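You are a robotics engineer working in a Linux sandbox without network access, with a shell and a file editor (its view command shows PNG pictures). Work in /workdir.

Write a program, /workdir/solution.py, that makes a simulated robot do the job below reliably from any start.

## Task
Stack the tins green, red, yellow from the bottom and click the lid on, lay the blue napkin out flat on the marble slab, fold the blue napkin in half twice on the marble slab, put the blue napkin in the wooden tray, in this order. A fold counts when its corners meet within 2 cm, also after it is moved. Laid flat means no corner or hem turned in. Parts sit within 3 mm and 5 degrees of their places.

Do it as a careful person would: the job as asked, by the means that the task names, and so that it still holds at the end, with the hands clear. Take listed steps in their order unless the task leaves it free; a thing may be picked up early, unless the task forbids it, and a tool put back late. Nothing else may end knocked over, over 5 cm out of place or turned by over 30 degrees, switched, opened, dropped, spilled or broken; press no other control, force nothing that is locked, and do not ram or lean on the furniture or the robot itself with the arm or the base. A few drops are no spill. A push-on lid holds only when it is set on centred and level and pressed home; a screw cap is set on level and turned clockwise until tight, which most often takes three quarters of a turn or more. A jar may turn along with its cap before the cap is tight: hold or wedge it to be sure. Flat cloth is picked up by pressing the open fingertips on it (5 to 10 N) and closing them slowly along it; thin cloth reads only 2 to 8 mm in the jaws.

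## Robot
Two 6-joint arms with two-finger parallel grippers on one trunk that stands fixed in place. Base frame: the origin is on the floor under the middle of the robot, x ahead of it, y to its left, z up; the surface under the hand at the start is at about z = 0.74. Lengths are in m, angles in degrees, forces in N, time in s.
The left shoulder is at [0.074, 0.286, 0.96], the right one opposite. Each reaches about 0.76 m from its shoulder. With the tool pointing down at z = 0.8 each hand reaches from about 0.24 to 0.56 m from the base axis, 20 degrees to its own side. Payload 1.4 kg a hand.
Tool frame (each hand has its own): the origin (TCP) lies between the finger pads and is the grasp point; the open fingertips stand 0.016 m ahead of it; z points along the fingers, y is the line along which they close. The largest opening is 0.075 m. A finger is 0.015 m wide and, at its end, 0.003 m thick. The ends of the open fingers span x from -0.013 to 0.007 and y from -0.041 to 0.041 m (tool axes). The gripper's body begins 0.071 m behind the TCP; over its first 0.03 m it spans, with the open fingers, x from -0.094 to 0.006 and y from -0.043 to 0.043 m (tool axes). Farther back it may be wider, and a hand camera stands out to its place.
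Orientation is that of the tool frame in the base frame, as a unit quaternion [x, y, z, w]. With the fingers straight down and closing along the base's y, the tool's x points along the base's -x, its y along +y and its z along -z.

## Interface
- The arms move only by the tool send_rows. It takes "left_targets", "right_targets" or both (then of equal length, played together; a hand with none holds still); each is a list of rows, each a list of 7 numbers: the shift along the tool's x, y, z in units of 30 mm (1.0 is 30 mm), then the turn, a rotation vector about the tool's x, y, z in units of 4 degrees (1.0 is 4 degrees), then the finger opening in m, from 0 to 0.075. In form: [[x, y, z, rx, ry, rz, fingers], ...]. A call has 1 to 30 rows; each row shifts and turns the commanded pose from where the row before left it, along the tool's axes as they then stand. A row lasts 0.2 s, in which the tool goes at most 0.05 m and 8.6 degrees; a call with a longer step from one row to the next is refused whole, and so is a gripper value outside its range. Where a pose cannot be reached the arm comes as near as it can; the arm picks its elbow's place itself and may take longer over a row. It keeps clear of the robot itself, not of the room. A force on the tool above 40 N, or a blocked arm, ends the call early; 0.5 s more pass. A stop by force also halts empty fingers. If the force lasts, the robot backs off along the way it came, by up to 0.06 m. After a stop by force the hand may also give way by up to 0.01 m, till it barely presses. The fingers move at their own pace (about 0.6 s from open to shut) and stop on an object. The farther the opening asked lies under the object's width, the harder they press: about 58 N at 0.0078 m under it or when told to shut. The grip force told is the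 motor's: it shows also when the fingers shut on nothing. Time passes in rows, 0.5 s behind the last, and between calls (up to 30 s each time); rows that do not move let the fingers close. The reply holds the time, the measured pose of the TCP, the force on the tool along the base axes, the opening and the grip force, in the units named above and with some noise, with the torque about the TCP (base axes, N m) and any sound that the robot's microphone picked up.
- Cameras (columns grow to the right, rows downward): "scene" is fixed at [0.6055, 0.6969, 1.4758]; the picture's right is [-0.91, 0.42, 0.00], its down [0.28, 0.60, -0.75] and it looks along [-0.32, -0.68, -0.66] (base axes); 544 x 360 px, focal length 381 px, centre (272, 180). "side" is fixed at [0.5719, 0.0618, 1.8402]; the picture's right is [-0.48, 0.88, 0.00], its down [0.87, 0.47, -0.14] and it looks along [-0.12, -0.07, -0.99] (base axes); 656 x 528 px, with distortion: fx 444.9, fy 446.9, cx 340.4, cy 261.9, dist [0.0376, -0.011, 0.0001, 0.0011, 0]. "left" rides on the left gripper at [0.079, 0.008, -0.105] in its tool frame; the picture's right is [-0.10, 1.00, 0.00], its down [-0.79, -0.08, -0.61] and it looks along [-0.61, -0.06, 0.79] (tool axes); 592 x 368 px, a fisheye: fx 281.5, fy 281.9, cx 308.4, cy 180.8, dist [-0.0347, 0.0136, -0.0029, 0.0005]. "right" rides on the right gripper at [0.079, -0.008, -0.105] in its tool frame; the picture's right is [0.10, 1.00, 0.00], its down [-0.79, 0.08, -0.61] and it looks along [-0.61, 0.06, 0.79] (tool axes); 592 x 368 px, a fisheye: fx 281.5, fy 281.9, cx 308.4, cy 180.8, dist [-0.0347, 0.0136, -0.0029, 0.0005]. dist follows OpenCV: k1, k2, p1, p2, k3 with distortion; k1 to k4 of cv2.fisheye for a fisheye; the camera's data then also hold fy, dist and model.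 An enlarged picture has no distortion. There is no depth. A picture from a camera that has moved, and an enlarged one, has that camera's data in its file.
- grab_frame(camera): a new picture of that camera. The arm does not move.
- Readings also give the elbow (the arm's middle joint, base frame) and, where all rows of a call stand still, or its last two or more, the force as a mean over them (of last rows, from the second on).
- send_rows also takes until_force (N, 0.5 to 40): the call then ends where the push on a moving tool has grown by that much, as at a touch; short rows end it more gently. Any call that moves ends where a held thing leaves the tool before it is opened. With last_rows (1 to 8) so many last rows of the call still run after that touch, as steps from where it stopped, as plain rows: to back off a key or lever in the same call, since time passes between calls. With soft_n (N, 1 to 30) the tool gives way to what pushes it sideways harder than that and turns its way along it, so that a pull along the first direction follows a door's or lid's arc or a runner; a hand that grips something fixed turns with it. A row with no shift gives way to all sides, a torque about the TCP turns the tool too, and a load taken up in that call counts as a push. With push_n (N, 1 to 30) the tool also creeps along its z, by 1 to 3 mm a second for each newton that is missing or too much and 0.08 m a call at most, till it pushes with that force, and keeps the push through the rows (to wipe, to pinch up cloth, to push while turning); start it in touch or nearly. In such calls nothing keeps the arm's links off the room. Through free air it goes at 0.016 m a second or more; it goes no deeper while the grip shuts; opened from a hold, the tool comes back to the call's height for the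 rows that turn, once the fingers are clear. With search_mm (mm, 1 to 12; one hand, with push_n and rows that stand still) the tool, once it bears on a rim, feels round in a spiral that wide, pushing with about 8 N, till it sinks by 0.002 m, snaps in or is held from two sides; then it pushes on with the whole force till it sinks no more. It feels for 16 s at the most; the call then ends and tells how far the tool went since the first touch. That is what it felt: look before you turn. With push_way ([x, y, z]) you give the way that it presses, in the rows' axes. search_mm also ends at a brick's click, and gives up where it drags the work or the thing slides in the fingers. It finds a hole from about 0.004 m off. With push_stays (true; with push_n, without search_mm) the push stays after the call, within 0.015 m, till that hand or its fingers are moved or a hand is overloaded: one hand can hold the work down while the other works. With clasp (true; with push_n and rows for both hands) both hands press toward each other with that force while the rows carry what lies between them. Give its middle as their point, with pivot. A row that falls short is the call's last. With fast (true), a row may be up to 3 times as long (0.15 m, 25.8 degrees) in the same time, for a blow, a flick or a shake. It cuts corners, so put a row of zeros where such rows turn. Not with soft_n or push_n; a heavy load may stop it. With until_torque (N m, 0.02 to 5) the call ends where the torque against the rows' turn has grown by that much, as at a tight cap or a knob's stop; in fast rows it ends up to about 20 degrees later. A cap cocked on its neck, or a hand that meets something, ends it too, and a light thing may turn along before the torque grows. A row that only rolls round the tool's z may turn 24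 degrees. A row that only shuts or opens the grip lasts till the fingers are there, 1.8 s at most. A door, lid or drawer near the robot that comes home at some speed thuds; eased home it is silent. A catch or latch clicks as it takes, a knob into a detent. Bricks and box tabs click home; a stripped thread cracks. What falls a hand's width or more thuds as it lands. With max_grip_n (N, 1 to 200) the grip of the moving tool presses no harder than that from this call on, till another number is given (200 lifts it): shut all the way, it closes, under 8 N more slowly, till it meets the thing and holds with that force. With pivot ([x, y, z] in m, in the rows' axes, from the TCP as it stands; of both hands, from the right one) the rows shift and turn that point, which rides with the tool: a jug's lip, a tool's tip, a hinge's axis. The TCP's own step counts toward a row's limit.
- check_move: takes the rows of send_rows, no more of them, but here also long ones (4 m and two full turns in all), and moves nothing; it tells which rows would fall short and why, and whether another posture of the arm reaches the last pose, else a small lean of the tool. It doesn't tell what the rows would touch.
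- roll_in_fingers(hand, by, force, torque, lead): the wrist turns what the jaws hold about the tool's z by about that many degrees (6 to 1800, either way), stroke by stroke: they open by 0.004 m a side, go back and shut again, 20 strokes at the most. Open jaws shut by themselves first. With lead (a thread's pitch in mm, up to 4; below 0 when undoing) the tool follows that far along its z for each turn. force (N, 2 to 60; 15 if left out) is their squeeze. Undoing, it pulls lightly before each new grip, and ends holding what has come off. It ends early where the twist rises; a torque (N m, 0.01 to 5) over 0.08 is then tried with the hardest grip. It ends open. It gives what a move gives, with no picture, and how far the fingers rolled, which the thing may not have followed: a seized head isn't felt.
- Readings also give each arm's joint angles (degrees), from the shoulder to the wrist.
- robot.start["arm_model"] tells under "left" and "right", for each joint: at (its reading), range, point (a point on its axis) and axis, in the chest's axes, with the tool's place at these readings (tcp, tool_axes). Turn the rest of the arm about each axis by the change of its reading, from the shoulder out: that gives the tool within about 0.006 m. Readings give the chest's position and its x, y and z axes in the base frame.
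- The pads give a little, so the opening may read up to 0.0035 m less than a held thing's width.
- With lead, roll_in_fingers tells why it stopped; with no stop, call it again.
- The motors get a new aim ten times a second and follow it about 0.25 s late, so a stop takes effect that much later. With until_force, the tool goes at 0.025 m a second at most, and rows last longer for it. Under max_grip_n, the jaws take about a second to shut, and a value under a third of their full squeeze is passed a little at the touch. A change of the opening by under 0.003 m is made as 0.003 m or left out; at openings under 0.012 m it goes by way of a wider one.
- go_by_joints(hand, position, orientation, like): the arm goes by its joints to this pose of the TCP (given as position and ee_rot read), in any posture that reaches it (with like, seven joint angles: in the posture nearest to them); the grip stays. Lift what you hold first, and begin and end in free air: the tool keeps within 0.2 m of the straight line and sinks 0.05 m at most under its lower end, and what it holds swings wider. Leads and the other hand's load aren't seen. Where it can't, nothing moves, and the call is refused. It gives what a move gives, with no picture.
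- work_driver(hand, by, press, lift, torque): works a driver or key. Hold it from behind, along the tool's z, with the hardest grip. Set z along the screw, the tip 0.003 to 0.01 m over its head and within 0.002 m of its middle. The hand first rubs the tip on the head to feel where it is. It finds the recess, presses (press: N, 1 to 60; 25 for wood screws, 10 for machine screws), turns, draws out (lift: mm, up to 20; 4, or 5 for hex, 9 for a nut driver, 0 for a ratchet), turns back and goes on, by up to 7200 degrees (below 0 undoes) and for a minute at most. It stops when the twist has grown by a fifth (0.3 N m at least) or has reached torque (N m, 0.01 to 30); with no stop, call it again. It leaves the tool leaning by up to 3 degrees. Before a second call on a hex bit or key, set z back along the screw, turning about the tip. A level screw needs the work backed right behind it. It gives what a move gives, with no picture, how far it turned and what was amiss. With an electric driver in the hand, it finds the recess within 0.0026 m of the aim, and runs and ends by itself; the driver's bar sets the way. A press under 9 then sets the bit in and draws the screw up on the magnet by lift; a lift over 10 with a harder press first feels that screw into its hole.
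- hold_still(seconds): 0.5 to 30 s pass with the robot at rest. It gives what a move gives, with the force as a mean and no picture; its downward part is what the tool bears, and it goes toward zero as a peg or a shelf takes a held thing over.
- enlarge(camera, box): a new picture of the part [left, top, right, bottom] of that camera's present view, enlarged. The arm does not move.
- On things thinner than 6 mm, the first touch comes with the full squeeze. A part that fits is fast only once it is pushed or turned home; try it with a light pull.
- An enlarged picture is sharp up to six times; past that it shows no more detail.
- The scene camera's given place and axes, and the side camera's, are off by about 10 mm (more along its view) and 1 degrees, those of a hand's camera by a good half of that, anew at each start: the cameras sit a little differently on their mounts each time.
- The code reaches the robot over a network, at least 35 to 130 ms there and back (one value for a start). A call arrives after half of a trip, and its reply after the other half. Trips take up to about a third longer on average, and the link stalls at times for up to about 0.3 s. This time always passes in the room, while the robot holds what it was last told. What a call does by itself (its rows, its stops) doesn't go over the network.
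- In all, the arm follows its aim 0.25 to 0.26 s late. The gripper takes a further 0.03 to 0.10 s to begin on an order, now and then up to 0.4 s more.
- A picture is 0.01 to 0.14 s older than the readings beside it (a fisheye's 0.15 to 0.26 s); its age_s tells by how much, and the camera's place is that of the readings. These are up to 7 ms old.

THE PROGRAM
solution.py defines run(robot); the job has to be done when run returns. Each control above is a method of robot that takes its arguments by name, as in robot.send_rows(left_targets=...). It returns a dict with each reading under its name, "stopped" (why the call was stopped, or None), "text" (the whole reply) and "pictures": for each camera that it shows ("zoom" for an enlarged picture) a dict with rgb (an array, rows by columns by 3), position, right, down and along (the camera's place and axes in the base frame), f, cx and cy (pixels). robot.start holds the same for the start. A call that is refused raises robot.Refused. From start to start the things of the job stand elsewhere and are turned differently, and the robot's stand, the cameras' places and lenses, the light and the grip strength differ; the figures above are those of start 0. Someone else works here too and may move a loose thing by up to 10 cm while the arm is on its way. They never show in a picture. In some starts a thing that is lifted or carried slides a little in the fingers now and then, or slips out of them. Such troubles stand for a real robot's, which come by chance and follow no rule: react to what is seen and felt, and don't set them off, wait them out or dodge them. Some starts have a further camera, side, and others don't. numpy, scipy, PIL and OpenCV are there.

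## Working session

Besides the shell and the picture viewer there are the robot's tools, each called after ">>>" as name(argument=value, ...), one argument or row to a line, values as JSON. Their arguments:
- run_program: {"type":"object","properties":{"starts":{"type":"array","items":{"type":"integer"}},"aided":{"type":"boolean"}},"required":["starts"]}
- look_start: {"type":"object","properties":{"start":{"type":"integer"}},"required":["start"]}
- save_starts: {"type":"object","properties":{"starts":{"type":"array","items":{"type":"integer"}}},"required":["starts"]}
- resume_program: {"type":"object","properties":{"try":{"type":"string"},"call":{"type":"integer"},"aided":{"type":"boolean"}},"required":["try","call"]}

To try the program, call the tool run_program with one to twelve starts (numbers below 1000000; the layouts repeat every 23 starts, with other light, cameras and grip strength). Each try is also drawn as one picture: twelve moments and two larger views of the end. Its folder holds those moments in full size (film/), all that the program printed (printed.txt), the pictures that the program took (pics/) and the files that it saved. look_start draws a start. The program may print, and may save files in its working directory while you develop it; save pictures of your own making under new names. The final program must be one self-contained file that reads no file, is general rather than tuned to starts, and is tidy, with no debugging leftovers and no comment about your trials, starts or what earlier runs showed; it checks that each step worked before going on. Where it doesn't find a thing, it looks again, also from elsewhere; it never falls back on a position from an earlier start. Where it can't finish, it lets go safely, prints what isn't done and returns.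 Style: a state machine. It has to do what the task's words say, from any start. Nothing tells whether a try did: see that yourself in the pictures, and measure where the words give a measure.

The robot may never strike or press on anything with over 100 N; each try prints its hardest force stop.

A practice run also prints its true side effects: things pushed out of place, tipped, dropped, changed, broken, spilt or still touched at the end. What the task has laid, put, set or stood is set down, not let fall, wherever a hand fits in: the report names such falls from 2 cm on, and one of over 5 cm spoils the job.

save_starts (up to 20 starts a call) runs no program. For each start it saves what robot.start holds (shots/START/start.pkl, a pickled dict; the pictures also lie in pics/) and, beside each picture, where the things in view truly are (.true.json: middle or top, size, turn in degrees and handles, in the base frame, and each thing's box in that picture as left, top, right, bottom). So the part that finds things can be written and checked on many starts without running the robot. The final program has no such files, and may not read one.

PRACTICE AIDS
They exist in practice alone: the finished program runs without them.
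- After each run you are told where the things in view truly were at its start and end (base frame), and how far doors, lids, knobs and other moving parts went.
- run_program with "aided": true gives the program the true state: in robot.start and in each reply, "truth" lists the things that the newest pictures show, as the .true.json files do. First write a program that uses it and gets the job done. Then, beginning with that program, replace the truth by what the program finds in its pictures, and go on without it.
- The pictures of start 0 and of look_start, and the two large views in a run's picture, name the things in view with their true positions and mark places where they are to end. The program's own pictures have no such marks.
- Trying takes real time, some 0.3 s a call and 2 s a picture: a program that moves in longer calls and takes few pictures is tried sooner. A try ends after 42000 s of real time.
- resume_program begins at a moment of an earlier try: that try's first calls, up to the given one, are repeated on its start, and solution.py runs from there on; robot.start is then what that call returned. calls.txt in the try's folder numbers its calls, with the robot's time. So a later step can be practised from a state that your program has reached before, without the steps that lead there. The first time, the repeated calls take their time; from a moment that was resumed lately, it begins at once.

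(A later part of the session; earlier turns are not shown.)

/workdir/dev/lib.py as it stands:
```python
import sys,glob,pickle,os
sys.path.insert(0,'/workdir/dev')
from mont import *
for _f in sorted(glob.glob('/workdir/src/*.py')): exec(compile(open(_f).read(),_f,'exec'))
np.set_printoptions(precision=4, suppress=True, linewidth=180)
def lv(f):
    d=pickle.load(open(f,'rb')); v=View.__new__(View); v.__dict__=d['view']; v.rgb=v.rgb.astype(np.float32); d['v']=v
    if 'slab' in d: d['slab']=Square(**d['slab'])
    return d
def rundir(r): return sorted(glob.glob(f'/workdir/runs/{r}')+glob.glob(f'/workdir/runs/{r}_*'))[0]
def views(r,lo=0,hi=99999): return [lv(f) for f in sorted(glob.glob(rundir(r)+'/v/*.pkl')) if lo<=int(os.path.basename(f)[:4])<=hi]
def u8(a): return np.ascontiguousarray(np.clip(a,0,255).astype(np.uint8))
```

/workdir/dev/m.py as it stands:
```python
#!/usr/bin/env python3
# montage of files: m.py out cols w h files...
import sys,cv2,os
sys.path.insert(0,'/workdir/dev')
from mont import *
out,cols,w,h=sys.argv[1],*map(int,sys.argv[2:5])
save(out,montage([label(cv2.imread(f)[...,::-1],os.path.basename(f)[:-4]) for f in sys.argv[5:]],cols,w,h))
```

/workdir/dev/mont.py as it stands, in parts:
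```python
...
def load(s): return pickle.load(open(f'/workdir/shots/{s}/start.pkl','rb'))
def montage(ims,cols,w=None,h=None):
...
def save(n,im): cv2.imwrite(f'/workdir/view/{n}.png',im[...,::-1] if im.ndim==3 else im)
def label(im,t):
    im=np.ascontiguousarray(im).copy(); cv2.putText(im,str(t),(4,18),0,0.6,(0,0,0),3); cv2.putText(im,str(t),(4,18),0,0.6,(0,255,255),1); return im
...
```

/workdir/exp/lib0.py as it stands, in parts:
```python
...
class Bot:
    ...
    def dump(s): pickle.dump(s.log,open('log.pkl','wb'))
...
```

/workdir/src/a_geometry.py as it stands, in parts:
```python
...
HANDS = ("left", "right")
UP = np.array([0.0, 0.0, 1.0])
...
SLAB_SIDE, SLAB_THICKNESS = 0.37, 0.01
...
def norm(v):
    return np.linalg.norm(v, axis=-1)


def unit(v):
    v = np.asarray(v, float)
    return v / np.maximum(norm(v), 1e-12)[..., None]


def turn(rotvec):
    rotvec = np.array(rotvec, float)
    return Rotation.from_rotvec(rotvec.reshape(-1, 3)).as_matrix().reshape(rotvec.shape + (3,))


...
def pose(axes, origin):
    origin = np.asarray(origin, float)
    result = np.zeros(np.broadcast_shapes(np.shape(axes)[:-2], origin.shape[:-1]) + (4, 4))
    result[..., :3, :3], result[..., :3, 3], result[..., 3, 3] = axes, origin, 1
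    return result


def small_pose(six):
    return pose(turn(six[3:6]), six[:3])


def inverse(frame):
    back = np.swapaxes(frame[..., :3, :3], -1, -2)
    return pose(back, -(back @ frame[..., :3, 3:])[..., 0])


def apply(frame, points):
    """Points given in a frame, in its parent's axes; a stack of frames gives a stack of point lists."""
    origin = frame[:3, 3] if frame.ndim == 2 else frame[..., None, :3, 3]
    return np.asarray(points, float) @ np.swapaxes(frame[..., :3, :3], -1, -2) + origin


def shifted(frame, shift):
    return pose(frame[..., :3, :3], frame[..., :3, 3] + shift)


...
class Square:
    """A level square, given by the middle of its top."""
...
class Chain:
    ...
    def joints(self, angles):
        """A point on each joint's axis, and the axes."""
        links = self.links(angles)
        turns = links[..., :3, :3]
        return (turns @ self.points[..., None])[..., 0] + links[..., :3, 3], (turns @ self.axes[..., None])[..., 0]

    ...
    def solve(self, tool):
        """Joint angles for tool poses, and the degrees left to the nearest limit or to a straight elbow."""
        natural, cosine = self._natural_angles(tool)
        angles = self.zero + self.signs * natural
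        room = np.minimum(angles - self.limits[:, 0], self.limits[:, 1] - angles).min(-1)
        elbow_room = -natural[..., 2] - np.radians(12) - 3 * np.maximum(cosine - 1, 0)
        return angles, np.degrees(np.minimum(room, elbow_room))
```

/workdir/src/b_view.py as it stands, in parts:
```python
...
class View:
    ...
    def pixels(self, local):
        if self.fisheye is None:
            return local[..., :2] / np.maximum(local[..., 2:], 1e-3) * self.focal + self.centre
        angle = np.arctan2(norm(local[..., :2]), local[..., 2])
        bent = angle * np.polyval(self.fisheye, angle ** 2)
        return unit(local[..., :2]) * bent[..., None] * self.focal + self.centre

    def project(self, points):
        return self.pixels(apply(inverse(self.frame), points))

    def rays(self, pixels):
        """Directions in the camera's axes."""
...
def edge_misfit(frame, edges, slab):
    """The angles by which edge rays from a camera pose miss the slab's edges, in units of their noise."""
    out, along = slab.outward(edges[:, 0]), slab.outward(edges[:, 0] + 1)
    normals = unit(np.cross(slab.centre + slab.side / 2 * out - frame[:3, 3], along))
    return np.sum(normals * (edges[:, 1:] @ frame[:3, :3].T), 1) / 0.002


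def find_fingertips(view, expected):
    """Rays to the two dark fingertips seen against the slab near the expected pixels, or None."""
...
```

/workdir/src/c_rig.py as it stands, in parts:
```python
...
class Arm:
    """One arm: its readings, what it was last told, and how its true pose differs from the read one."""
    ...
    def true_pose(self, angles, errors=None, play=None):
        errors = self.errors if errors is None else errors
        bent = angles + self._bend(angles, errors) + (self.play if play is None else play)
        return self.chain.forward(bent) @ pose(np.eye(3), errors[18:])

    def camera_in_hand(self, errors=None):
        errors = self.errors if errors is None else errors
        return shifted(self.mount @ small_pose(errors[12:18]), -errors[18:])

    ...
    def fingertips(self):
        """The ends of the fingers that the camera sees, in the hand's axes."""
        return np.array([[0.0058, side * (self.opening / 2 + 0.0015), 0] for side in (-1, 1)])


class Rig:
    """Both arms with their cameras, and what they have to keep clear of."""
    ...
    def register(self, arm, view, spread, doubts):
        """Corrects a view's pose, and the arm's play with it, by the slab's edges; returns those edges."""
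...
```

```bash
cd /workdir; for d in runs/012_*; do echo "== $d"; grep -v "shift deg\|^  \|^$\|Traceback" $d/log.txt | sed 's/np.float64//; s/Square(centre=array//' | cut -c1-190; done; grep "shift deg" runs/012_start7/log.txt | cut -c1-100| head -8
```

```text
== runs/012_start0
05:32:09
[3 0s 2r] ([ 0.482, -0.04 ,  0.75 ]), yaw=(0.0), side=0.37) {'name': 'marble slab', 'top': [0.46, -0.06, 0.75], 'size': [0.37, 0.37], 'yaw': -90.0}
[94 96s 92r] ([ 0.4788, -0.0574,  0.7461]), yaw=(0.0070316354924632495), side=0.37) 7.368034777
[94 96s 92r] left [ 0.3  0.2 -0.5 -1.1  0.8 -0.4 -0.   0.8  0.3 -0.8 -0.6  0.   0.8 -1.  -0.5 -0.3  0.5  0.5 -0.   0.6  0.7] [0.9769 1.     1.0358]
[94 96s 92r] right [ 1.2 -0.5  0.7 -2.5  0.5 -0.4  0.  -0.3  0.2 -1.   0.1  0.  -0.3  0.4  0.5 -0.2 -0.1 -0.7  0.9  0.9 -1.6] [0.9725 1.     1.0148]
[128 139s 121r] 05:34:09
== runs/012_start10
05:32:10
[3 0s 2r] ([0.41, 0.28, 0.75]), yaw=(0.0), side=0.37) {'name': 'marble slab', 'top': [0.41, 0.29, 0.75], 'size': [0.37, 0.37], 'yaw': -90.0}
[94 96s 98r] ([0.4304, 0.2805, 0.7492]), yaw=(-0.01611795432219851), side=0.37) 8.682442962
[94 96s 98r] left [ 1.4 -0.5 -0.7 -1.6  0.5  0.7  0.   0.6 -0.3  0.6  1.2  0.1 -1.2  0.3  1.4  0.   0.2 -0.1  0.7 -0.4 -0.5] [0.9885 1.     0.9908]
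[94 96s 98r] right [-1.7 -1.4  0.6 -0.9 -0.1  0.6  0.   2.   0.4  0.   0.2  0.  -0.2  1.  -1.2 -0.8  0.4  1.3  1.2 -0.1 -4.1] [1.0062 1.     0.9642]
[128 147s 131r] 05:34:21
== runs/012_start13
05:32:09
[3 0s 2r] ([0.466, 0.04 , 0.75 ]), yaw=(0.0), side=0.37) {'name': 'marble slab', 'top': [0.46, 0.04, 0.75], 'size': [0.37, 0.37], 'yaw': -90.0}
[18 20s 17r]   REPLY send_rows None ["left hand out of reach, approached as far as the arm can: row 8 (row 8: the arm would meet the robot's body; short by 0.007 m and 4.0 degrees)"]
<run_path>.Setback: the arm was stopped: out of reach
[18 20s 17r] 05:32:26
== runs/012_start17
05:32:24
[3 0s 2r] ([ 0.514, -0.152,  0.75 ]), yaw=(0.0), side=0.37) {'name': 'marble slab', 'top': [0.51, -0.11, 0.75], 'size': [0.37, 0.37], 'yaw': -90.0}
[94 95s 90r] ([ 0.5067, -0.1136,  0.7516]), yaw=(0.000991028847990707), side=0.37) 7.633361646
[94 95s 90r] left [-0.4 -0.4 -0.4  0.7 -0.5  0.1 -0.   0.9 -0.2  0.5 -0.3 -0.1 -0.2 -0.5 -2.2 -0.  -0.7  0.6  0.2  0.  -0.4] [0.9777 1.     0.9796]
[94 95s 90r] right [-0.  -0.3 -0.6  0.7  0.2 -1.2 -0.   0.6 -0.3  0.3  0.5  0.  -1.   0.1 -1.   0.7  0.  -0.3  0.6 -0.  -0.5] [0.9832 1.     0.9772]
[129 149s 122r] 05:34:26
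== runs/012_start2
05:32:23
[3 0s 2r] ([0.426, 0.016, 0.75 ]), yaw=(0.05235987755982989), side=0.37) {'name': 'marble slab', 'top': [0.41, -0.01, 0.75], 'size': [0.37, 0.37], 'yaw': -90.0}
[94 93s 89r] ([ 0.4178, -0.0162,  0.7467]), yaw=(-0.01984989693337602), side=0.37) 8.735733233000001
[94 93s 89r] left [ 1.3 -0.7 -0.1 -1.3  0.1 -0.6 -0.   1.2  0.1  0.2  0.6  0.  -0.8 -0.1  0.8  0.3  0.3  0.9  0.2 -0.2  0.2] [0.977  1.     1.0153]
[94 93s 89r] right [-0.2  0.  -0.2 -0.   1.3  0.1  0.   0.6  0.1  0.4 -1.1 -0.1  0.8 -1.5  1.8 -1.5 -0.1 -0.9  0.5 -0.6  0.8] [0.9864 1.     0.9912]
[128 139s 117r] 05:34:20
== runs/012_start20
05:32:08
[3 0s 2r] ([0.506, 0.008, 0.75 ]), yaw=(0.05235987755982989), side=0.37) {'name': 'marble slab', 'top': [0.51, -0.01, 0.75], 'size': [0.37, 0.37], 'yaw': -90.0}
[66 69s 63r]   REPLY send_rows None ['right hand out of reach, approached as far as the arm can: row 10 (row 10: the arm would meet the other arm; short by 0.014 m and 2.0 degrees)']
<run_path>.Setback: the arm was stopped: out of reach
[66 69s 63r] 05:33:11
== runs/012_start4
05:32:09
[3 0s 2r] ([0.378, 0.16 , 0.75 ]), yaw=(0.0), side=0.37) {'name': 'marble slab', 'top': [0.36, 0.14, 0.75], 'size': [0.37, 0.37], 'yaw': -90.0}
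[88 90s 81r]   REPLY send_rows None ['right hand out of reach, approached as far as the arm can: row 7 (row 7: the arm would meet the other arm; short by 0.036 m and 7.0 degrees)', 'the righ
<run_path>.Setback: the arm was stopped: out of reach
[88 90s 81r] 05:33:31
== runs/012_start7
05:32:08
[3 0s 2r] ([0.458, 0.304, 0.75 ]), yaw=(0.0), side=0.37) {'name': 'marble slab', 'top': [0.46, 0.29, 0.75], 'size': [0.37, 0.37], 'yaw': -90.0}
[94 93s 87r] ([0.4589, 0.2945, 0.7517]), yaw=(0.01556923786272671), side=0.37) 7.014402292
[94 93s 87r] left [-1.3 -0.4 -0.4  0.5 -0.5  0.3 -0.   0.6 -0.1 -0.2 -0.5  0.  -1.5 -1.5 -0.6 -0.7  0.2  1.4  0.5  0.3 -0.7] [0.9798 1.     0.9888]
[94 93s 87r] right [ 1.2 -0.9  0.  -0.5  0.8  0.9 -0.   1.3 -0.1  0.2  0.2 -0.1 -1.   1.2  3.1 -0.7  0.3  0.4  0.9 -0.1 -2.4] [0.9032 1.     1.022 ]
[128 140s 117r] 05:34:05
[8 7s 7r] shift deg [ 0.15 -0.13] [0. 0.] [ 0.04 -0.01  0.05 -0.06  0.01  0.04]
[12 10s 10r] shift deg [ 0.08 -0.07] [-3.5 -0.7] [-0.12 -0.05  0.01 -0.3  -0.2  -0.04]
[16 13s 13r] shift deg [-0.12 -0.07] [1.4 0.6] [ 0.21  0.05 -0.02 -0.07  0.2   0.28]
[20 18s 17r] shift deg [-0.08 -0.05] [-1.2 -0.3] [ 0.    0.04 -0.11  0.07  0.    0.  ]
[24 21s 20r] shift deg [0.05 0.  ] [0. 0.] [ 0.02  0.1  -0.05  0.06  0.06  0.03]
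[28 25s 23r] shift deg [-0.4  -0.19] [-0.9  0. ] [-0.03  0.01 -0.05  0.02 -0.02 -0.03]
[33 34s 30r] shift deg [-0.12  0.02] [1. 0.] [-0.03 -0.06  0.03 -0.    0.    0.03]
[37 37s 33r] shift deg [-0.06 -0.07] [0. 0.] [-0.14  0.02 -0.03 -0.04 -0.13 -0.05]
```

```bash
cd /workdir && cat > /tmp/t.py <<'EOF'
import sys; sys.path.insert(0,'/workdir/dev')
from lib import *
ims=[]
for s in (0,2,7,10,17):
    st=load(s); vs=views(f'012_start{s}',0,94)
    for h in HANDS:
        d=[d for d in vs if d['tag']==h][-1]; v=d['v']; arm=Arm(h,st); arm.opening=d['opening']
        e=v.project(apply(d['hand'],arm.fingertips())); r=find_fingertips(v,e); im=u8(v.rgb)
        for p in e: cv2.circle(im,tuple(p.round().astype(int)),5,(0,0,255),2)
        for p in v.pixels(r): cv2.circle(im,tuple(p.round().astype(int)),3,(255,0,0),2)
        print(s,h,d['opening'],norm(r[0]-r[1])/norm(np.diff(v.rays(e),axis=0)))
        ims.append(label(im[150:450],f'{s} {h}'))
save('v',montage(ims,3))
EOF
python3 /tmp/t.py
```

```text
0 left 0.075 [0.9802]
0 right 0.075 [1.0339]
2 left 0.075 [1.0274]
2 right 0.075 [1.0652]
7 left 0.075 [0.9935]
7 right 0.075 [1.1325]
10 left 0.075 [1.0558]
10 right 0.075 [1.0009]
17 left 0.075 [0.9387]
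17 right 0.075 [0.9721]
```

View /workdir/view/v.png

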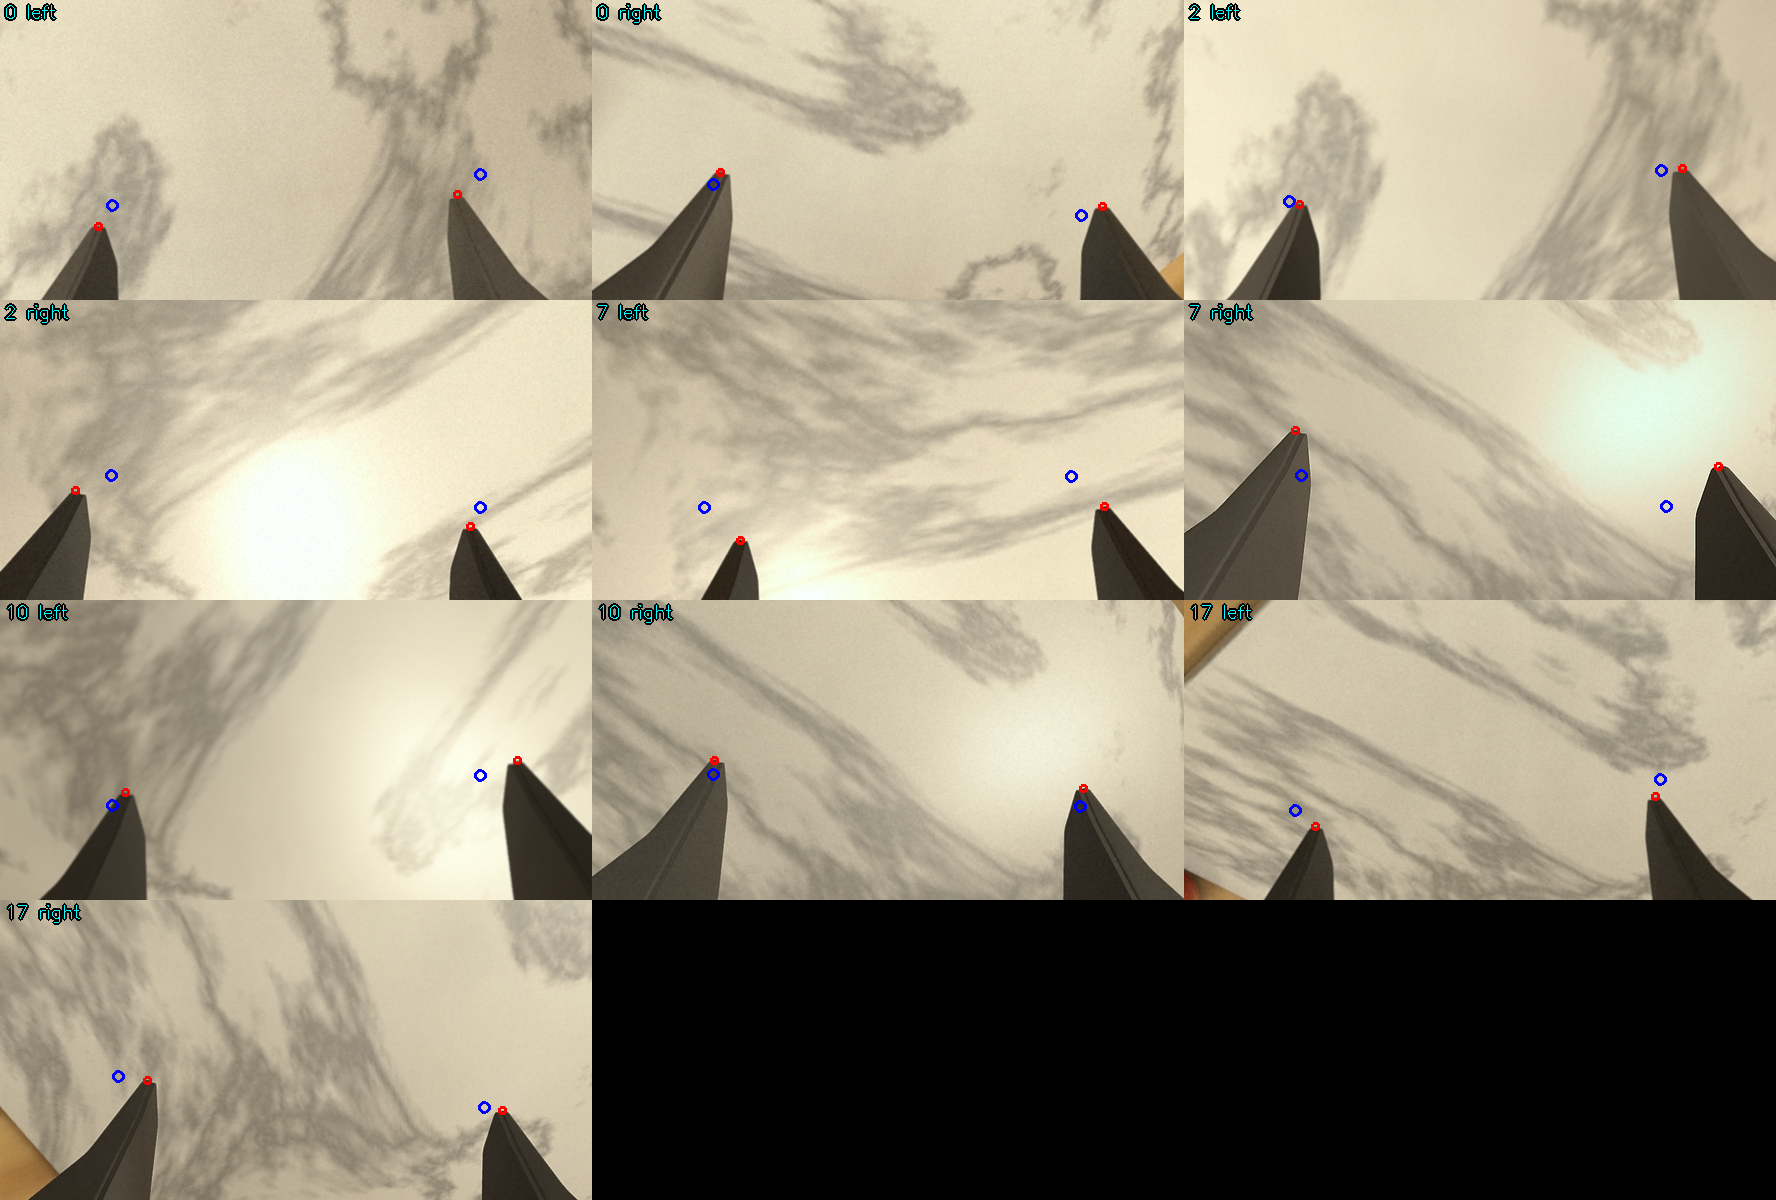

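```bash
cd /workdir && cat > dev/cal5.py <<'EOF'
import sys; sys.path.insert(0,'/workdir/dev')
from lib import *
D={}
for s in (0,2,7,10,17):
    st=load(s); vs=views(f'012_start{s}',0,94); T=vs[-1]['truth']
    class R: start=st
    rig=Rig(R); rig.slab=Square(np.array(T['marble slab']['top']),0.,SLAB_SIDE)
    for arm in rig.arms:
        own=[d for d in vs if d['tag']==arm.name][1::2]; S=[]
        for d in own[:10]:
            arm.angles=arm.chain.solve(d['hand'])[0]; e=rig.register(arm,d['v'],0.06,[.13,.05,.012]); 
            S.append((arm.angles,e,d['v'].frame)); arm.play=np.zeros(6)
        d=own[-1]; v=d['v']; rays=find_fingertips(v,v.project(apply(d['hand'],arm.fingertips())))
        D[s,arm.name]=(S,rays,rig.slab.centre)
pickle.dump(D,open('/workdir/dev/cal5.pkl','wb'))
EOF
python3 dev/cal5.py; cat > /tmp/t.py <<'EOF'
import sys; sys.path.insert(0,'/workdir/dev')
from lib import *
D=pickle.load(open('/workdir/dev/cal5.pkl','rb'))
for (s,h),(S,rays,c) in D.items():
    arm=Arm(h,load(s)); slab=Square(c,0.,SLAB_SIDE); S4=[x for x in S if len(set(x[1][:,0]))==4]
    # focal scale with free poses
    def f(v):
        r=[]
        for i,(q,e,F) in enumerate(S4):
            e=e.copy(); e[:,3]*=1+v[0]; e[:,1:]=unit(e[:,1:]); r.append(edge_misfit(F@small_pose(v[1+6*i:7+6*i]),e,slab))
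        return np.concatenate(r)
    fo=least_squares(f,np.zeros(1+6*len(S4)),loss='soft_l1',f_scale=.5,x_scale=.01) if S4 else None
    S=[x for x in S if len(set(x[1][:,0]))>=3]
    sp=np.r_[Arm.SPREAD,[Arm.PLAY]*6*len(S)]; sp[12:15]=.008
    def g(v):
        x=v*sp; er=x[:21]; m=arm.camera_in_hand(er)
        cams=arm.true_pose(np.array([k[0] for k in S]),er,x[21:].reshape(-1,6))@m
        return np.concatenate([(unit(apply(inverse(m),arm.fingertips()))-rays).ravel()/.001]+[edge_misfit(C,k[1][::3],slab)*1.7 for C,k in zip(cams,S)]+[v])
    o=least_squares(g,np.zeros(len(sp)),loss='soft_l1',f_scale=2,max_nfev=25); x=o.x*sp
    print(s,h,len(S4),len(S),'focal %.3f rms %.2f'%(fo.x[0],fo.fun.std()),'cost %.0f'%o.cost,'off',np.degrees(x[:6]).round(1),'sag',np.degrees(x[7:11]).round(2),'mount',(x[12:15]*1e3).round(0),np.degrees(x[15:18]).round(1),'tip',(x[18:21]*1e3).round(1),'play',np.degrees(x[21:].reshape(-1,6).std(0)).round(2))
EOF
python3 /tmp/t.py
```

```text
0 left 9 9 focal -0.001 rms 0.25 cost 183 off [ 2.2 -0.4  1.  -3.1  3.1 -0.1] sag [ 0.18 -0.02 -0.45  0.04] mount [  3.   3. -12.] [-0.3  0.1  0.3] tip [ -0.5  -0.9 -11.4] play [0.71 0.75 0.46 0.44 0.42 0.65]
0 right 8 10 focal -0.001 rms 0.30 cost 377 off [ 2.5 -3.6  2.8 -6.4  1.9  0.2] sag [ 0.53  0.22 -1.73  0.46] mount [ 0. 11. -9.] [-0.3  0.1 -0.3] tip [  1.1   3.2 -16.7] play [0.53 1.18 0.31 0.44 0.37 0.71]
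2 left 6 9 focal -0.001 rms 0.23 cost 160 off [ 1.7 -2.   1.1 -3.2  1.  -0.4] sag [0.19 0.06 0.38 0.38] mount [-4.  5. -3.] [ 0.  -0.4  0.4] tip [-0.2 -2.3 -8.9] play [0.68 1.04 0.57 0.48 0.57 0.48]
2 right 8 10 focal -0.001 rms 0.24 cost 63 off [ 1.1 -0.4 -0.2  0.4  3.2  0.4] sag [ 0.12  0.01  0.17 -0.78] mount [ 4. -6.  7.] [-0.7 -0.1 -0.5] tip [ 0.9 -0.6 -0.8] play [0.16 0.3  0.14 0.13 0.18 0.2 ]
7 left 7 10 focal -0.000 rms 0.24 cost 57 off [-0.7 -0.4 -0.2  0.8 -1.3  1. ] sag [ 0.08  0.   -0.02 -0.46] mount [-7. -8. -2.] [-0.3  0.   0.7] tip [0.7 0.9 0.2] play [0.12 0.2  0.16 0.14 0.2  0.12]
7 right 6 9 focal -0.001 rms 0.21 cost 63 off [ 1.3 -1.3  0.9 -2.2  2.3  4.2] sag [0.27 0.02 0.64 0.17] mount [-5.  8. 12.] [-0.4  0.2  0.2] tip [ 2.1  0.  -7.1] play [0.19 0.39 0.13 0.17 0.1  0.21]
10 left 8 10 focal -0.000 rms 0.23 cost 258 off [ 0.  -4.1  3.1 -6.   1.3  1.9] sag [0.78 0.06 0.71 0.99] mount [ -5.  12. -10.] [ 0.1 -0.1 -0.1] tip [  2.8  -0.3 -20.2] play [0.86 0.36 0.51 0.84 0.33 0.88]
10 right 5 9 focal -0.005 rms 0.30 cost 126 off [ 0.7 -2.2  1.8 -3.   0.4  3.6] sag [ 0.34  0.02  0.24 -0.52] mount [-1.  9. -7.] [-0.3  0.3  0.7] tip [ 0.1  0.3 -9.8] play [0.25 0.71 0.24 0.28 0.22 0.29]
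17 left 8 10 focal -0.003 rms 0.25 cost 82 off [-1.1 -0.6 -0.1  1.5 -1.6 -0.3] sag [ 0.14 -0.01  0.41 -0.31] mount [ -0.  -4. -11.] [ 0.  -0.4  0.3] tip [1.3 0.5 0.2] play [0.25 0.33 0.2  0.19 0.18 0.21]
17 right 7 10 focal -0.001 rms 0.40 cost 91 off [ 0.5  0.2 -1.2  2.   0.6 -3.5] sag [ 0.03 -0.03  0.13  0.22] mount [-5. -1. -2.] [ 0.5  0.  -0.1] tip [0.5 0.  2.9] play [0.21 0.29 0.14 0.13 0.1  0.17]
```

```bash
cd /workdir && cat > /tmp/t.py <<'EOF'
import sys; sys.path.insert(0,'/workdir/dev')
from lib import *
D=pickle.load(open('/workdir/dev/cal5.pkl','rb'))
for (s,h),(S,rays,c) in D.items():
  arm=Arm(h,load(s)); slab=Square(c,0.,SLAB_SIDE)
  S=[x for x in S if len(set(x[1][:,0]))>=3]; Q=np.array([k[0] for k in S]); J=arm.chain.joints(Q)[0]; L=unit(np.diff(J[:,1:5],axis=1))
  for name,ex in (('base',[.015]*3+[0]*6),('base+tilt',[.015]*3+[0]*3+[.02,.02,0]),('links',[0]*3+[.01]*3+[0]*3)):
    sp=np.r_[Arm.SPREAD,ex,[Arm.PLAY]*6*len(S)]; sp[12:15]=.008
    def g(v):
        x=v*sp; er=x[:21]; m=arm.camera_in_hand(er)
        cams=arm.true_pose(Q,er,x[30:].reshape(-1,6))@m
        cams=shifted(pose(turn(x[27:30]),arm.chain.foot)@shifted(cams,-arm.chain.foot),x[21:24]+x[24:27]@L)
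        return np.concatenate([(unit(apply(inverse(m),arm.fingertips()))-rays).ravel()/.001]+[edge_misfit(C,k[1][::3],slab)*1.7 for C,k in zip(cams,S)]+[v])
    o=least_squares(g,np.zeros(len(sp)),loss='soft_l1',f_scale=2,max_nfev=25,ftol=1e-4); x=o.x*sp
    print(s,h[0],name,'cost %.0f'%o.cost,'off',np.degrees(x[:6]).round(1),'sag',np.degrees(x[7:11]).round(2),'tip',(x[18:21]*1e3).round(1),'ex',(x[21:30]*1e3)[np.array(ex)>0].round(0),'play',np.degrees(x[30:].std()).round(2))
EOF
python3 /tmp/t.py
```

```text
0 l base cost 56 off [ 0.5 -0.3 -0.3 -2.4  2.  -1.7] sag [ 0.12  0.   -0.34 -0.55] tip [ 0.2  0.5 -1.5] ex [-14.  -3.  -0.] play 0.18
0 l base+tilt cost 45 off [ 0.5  0.  -0.2 -2.6  1.5 -1.2] sag [ 0.14 -0.01  0.06  0.07] tip [ 0.2  0.4 -1.4] ex [-12.  -2.   0.   4. -17.] play 0.11
0 l links cost 174 off [ 2.3 -0.1  0.3 -2.6  3.  -0.1] sag [ 0.13 -0.02 -0.51  0.08] tip [ -1.2   0.5 -12.9] ex [ 0. -4.  6.] play 0.58
0 r base cost 116 off [-0.1  0.6  0.8 -7.1  0.9 -2.3] sag [-0.14  0.02 -0.39 -0.45] tip [ 0.1  0.3 -1. ] ex [-28.   4.   7.] play 0.48
0 r base+tilt cost 110 off [-0.1  0.8  0.8 -7.2  0.5 -2.1] sag [-0.09  0.03 -0.46  0.12] tip [ 0.4  0.3 -0.4] ex [-27.   3.   8.  -6. -11.] play 0.47
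0 r links cost 378 off [ 2.5 -3.4  2.4 -5.9  1.9  0.2] sag [ 0.38  0.23 -1.68  0.38] tip [ -0.1   2.5 -16.8] ex [ 3. -2.  8.] play 0.6
2 l base cost 37 off [-0.1 -0.9  0.  -3.2  0.1 -2.4] sag [ 0.2  -0.    0.33  0.38] tip [ 0.1  0.1 -1.1] ex [-14.  -3.   2.] play 0.12
2 l base+tilt cost 36 off [-0.1 -0.9  0.  -3.1 -0.1 -2.3] sag [0.18 0.   0.16 0.18] tip [ 0.2  0.1 -1.2] ex [-14.  -2.   2.   7.  -1.] play 0.1
2 l links cost 144 off [ 1.6 -1.  -0.2 -2.8  0.9 -0.6] sag [ 0.22  0.05 -0.14  0.39] tip [ 0.4 -2.5 -9.1] ex [-3. -5. -0.] play 0.63
2 r base cost 57 off [ 0.8 -0.2 -0.1  0.1  3.1  0.1] sag [ 0.1   0.02  0.19 -0.7 ] tip [ 1.  -0.5 -0.7] ex [-1.  2.  2.] play 0.19
2 r base+tilt cost 45 off [0.7 0.2 0.2 0.  2.6 0.3] sag [0.14 0.   0.33 0.46] tip [ 0.9 -0.4 -1.1] ex [  1.   1.   1.  -1. -18.] play 0.09
2 r links cost 60 off [ 1.1 -0.6  0.3  0.1  3.2  0.4] sag [ 0.1   0.02  0.14 -0.82] tip [ 0.9 -0.3 -0.7] ex [2. 1. 1.] play 0.19
7 l base cost 50 off [-0.3 -0.4 -0.4  1.3 -1.2  1.3] sag [ 0.1  -0.01 -0.19 -0.33] tip [ 0.8  0.3 -1.2] ex [ 2.  2. -2.] play 0.13
7 l base+tilt cost 47 off [-0.4 -0.2 -0.2  1.1 -1.4  1.4] sag [ 0.14 -0.01  0.05  0.35] tip [ 0.9  0.2 -0.9] ex [  2.   3.  -2.   4. -10.] play 0.09
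7 l links cost 54 off [-0.7 -0.6  0.1  0.8 -1.3  1. ] sag [ 0.07 -0.01  0.07 -0.46] tip [0.7 0.8 0.2] ex [2. 1. 1.] play 0.15
7 r base cost 33 off [ 0.5 -0.6 -0.4 -1.   2.   3.4] sag [ 0.15 -0.02  0.18  0.19] tip [ 0.6 -0.1 -2.2] ex [-8. -0. -2.] play 0.14
7 r base+tilt cost 27 off [ 0.3 -0.  -0.3 -1.2  1.2  3.7] sag [ 0.15 -0.01  0.34  0.51] tip [ 0.6 -0.4 -1.6] ex [ -7.  -2.  -2.  -2. -18.] play 0.07
7 r links cost 52 off [ 1.3 -0.4 -0.3 -1.5  2.3  4.1] sag [ 0.18 -0.02  0.52  0.26] tip [ 1.2  0.2 -5.9] ex [ 0. -6.  4.] play 0.22
10 l base cost 56 off [ 0.8 -0.6  0.3 -5.   1.4  2.6] sag [0.09 0.   0.19 0.86] tip [ 1.  -0.7  0.4] ex [-21.   5.   6.] play 0.19
10 l base+tilt cost 54 off [ 0.8 -0.7  0.  -4.8  1.5  2.5] sag [ 0.06 -0.   -0.09  0.42] tip [ 1.  -0.7  0.2] ex [-22.   5.   6.  -2.   6.] play 0.19
10 l links cost 219 off [ 0.1 -1.1 -0.6 -4.   1.3  2. ] sag [ 0.31  0.11 -1.14  1.19] tip [  3.2  -0.1 -18.9] ex [ -1. -13.   6.] play 0.5
10 r base cost 60 off [-0.1 -0.2 -0.3 -2.2  0.1  2.9] sag [ 0.16  0.01 -0.   -0.19] tip [ 0.7  0.7 -1.3] ex [-11.  -5.   3.] play 0.19
10 r base+tilt cost 54 off [-0.   0.3 -0.2 -2.3 -0.6  3.4] sag [ 0.13  0.   -0.03  0.14] tip [ 0.2  0.6 -1. ] ex [ -9.  -7.   2.  -4. -19.] play 0.15
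10 r links cost 88 off [ 0.6 -0.1 -0.6 -2.   0.4  3.5] sag [ 0.16 -0.03 -0.07 -0.33] tip [-0.5  1.4 -7.3] ex [ -3. -10.   1.] play 0.34
17 l base cost 56 off [-0.4 -0.6 -0.4  2.  -1.4  0.4] sag [ 0.13 -0.04  0.27 -0.15] tip [ 0.2 -0.  -1.2] ex [ 4.  3. -3.] play 0.15
17 l base+tilt cost 50 off [-0.4 -0.4 -0.3  2.  -1.9  0.6] sag [ 0.15 -0.03  0.39  0.35] tip [ 0.2 -0.  -1.1] ex [  6.   4.  -3.   3. -14.] play 0.09
17 l links cost 77 off [-1.1 -1.3  0.2  1.7 -1.6 -0.3] sag [ 0.16  0.02  0.52 -0.34] tip [ 1.1  0.4 -0.2] ex [0. 2. 3.] play 0.22
17 r base cost 69 off [-0.1 -0.5 -0.6  2.   0.4 -4.1] sag [ 0.11 -0.05  0.22  0.43] tip [ 0.9 -0.1 -0.6] ex [ 3.  4. -2.] play 0.11
17 r base+tilt cost 66 off [-0.1 -0.6 -0.7  2.   0.1 -4. ] sag [ 0.1  -0.05  0.02 -0.08] tip [ 0.8 -0.1 -0.9] ex [ 3.  3. -2. -9.  5.] play 0.09
17 r links cost 85 off [ 0.5 -0.4 -0.3  1.8  0.6 -3.5] sag [-0.   -0.06  0.26  0.23] tip [0.5 0.2 3. ] ex [3. 2. 3.] play 0.19
```

```bash
cd /workdir && cat > /tmp/t.py <<'EOF'
import sys; sys.path.insert(0,'/workdir/dev')
from lib import *
D=pickle.load(open('/workdir/dev/cal5.pkl','rb'))
for (s,h),(S,rays,c) in D.items():
  arm=Arm(h,load(s)); slab=Square(c,0.,SLAB_SIDE)
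  S=[x for x in S if len(set(x[1][:,0]))>=3]; Q=np.array([k[0] for k in S])
  for name,ex in (('base+tilt',[.015]*3+[0]*3+[.02,.02,0]),):
    sp=np.r_[Arm.SPREAD,ex,[np.radians(.15)]*6*len(S)]; sp[12:15]=.008
    def B(x,P): return shifted(pose(turn(x[27:30]),arm.chain.foot)@shifted(P,-arm.chain.foot),x[21:24])
    def g(v):
        x=v*sp; er=x[:21]; m=arm.camera_in_hand(er)
        cams=B(x,arm.true_pose(Q,er,x[30:].reshape(-1,6))@m)
        return np.concatenate([(unit(apply(inverse(m),arm.fingertips()))-rays).ravel()/.001]+[edge_misfit(C,k[1][::3],slab)*1.7 for C,k in zip(cams,S)]+[v])
    o=least_squares(g,np.zeros(len(sp)),loss='soft_l1',f_scale=2,max_nfev=25,ftol=1e-4); x=o.x*sp
    e=apply(B(x,arm.true_pose(arm.angles,x[:21])),-0.016*UP)-apply(arm.chain.tool,-0.016*UP)
    print(s,h[0],'cost %.0f'%o.cost,'home',arm.chain.tool[:3,3].round(2),'err',(e*1e3).round(1),'tilt',np.degrees(x[27:29]).round(1),'play',np.degrees(x[30:].reshape(-1,6).std(1)).round(2))
EOF
python3 /tmp/t.py
```

```text
0 l cost 52 home [0.27 0.04 0.98] err [-3.8 -8.4  0.3] tilt [ 0.2 -0.9] play [0.07 0.08 0.07 0.16 0.08 0.04 0.04 0.06 0.07]
0 r cost 179 home [ 0.3  -0.25  1.01] err [-0.4  4.8  1.3] tilt [-0.4 -0.6] play [0.09 1.05 0.11 0.18 0.25 0.1  0.27 0.36 0.05 0.07]
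2 l cost 42 home [0.31 0.1  0.96] err [-2.7 -7.6  1.7] tilt [ 0.4 -0.1] play [0.02 0.09 0.04 0.05 0.03 0.04 0.14 0.04 0.12]
2 r cost 50 home [ 0.3  -0.15  0.96] err [ 0.6 -2.9  1.6] tilt [-0.  -1.1] play [0.04 0.03 0.05 0.03 0.06 0.04 0.1  0.05 0.09 0.08]
7 l cost 52 home [0.28 0.39 0.96] err [-1.4 -1.8  2.5] tilt [ 0.2 -0.6] play [0.08 0.06 0.06 0.04 0.04 0.05 0.06 0.03 0.03 0.07]
7 r cost 30 home [0.27 0.   0.95] err [-2.8  5.1 -0.4] tilt [-0.1 -1.1] play [0.07 0.06 0.02 0.02 0.04 0.05 0.05 0.03 0.04]
10 l cost 73 home [0.31 0.36 0.96] err [-3.5  6.3  2.8] tilt [-0.1  0.3] play [0.1  0.08 0.15 0.08 0.06 0.19 0.06 0.08 0.38 0.06]
10 r cost 60 home [0.27 0.02 0.95] err [-4.9  5.1  1.1] tilt [-0.2 -0.9] play [0.05 0.09 0.06 0.04 0.07 0.06 0.02 0.05 0.07]
17 l cost 56 home [0.27 0.05 0.96] err [-1.3  5.1  3.1] tilt [ 0.1 -0.8] play [0.07 0.09 0.08 0.05 0.03 0.08 0.05 0.05 0.05 0.07]
17 r cost 71 home [ 0.32 -0.3   0.96] err [-2.5 -0.6  3.4] tilt [-0.4  0.3] play [0.07 0.04 0.08 0.03 0.05 0.04 0.03 0.03 0.04 0.08]
```

```bash
cd /workdir && grep REPLY runs/012_start4/log.txt; ls runs/012_start4/film | tail -4; dev/m.py v 3 640 480 $(for s in 4 20 13; do ls runs/012_start$s/film/* | tail -2 | head -1; done) $(for s in 4 20 13; do ls runs/012_start$s/film/* | tail -1; done)
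```

```text
[88 90s 81r]   REPLY send_rows None ['right hand out of reach, approached as far as the arm can: row 7 (row 7: the arm would meet the other arm; short by 0.036 m and 7.0 degrees)', 'the right forearm leant on something, up to 11 N']
08_71s.png
09_76s.png
10_87s.png
11_90s.png
```

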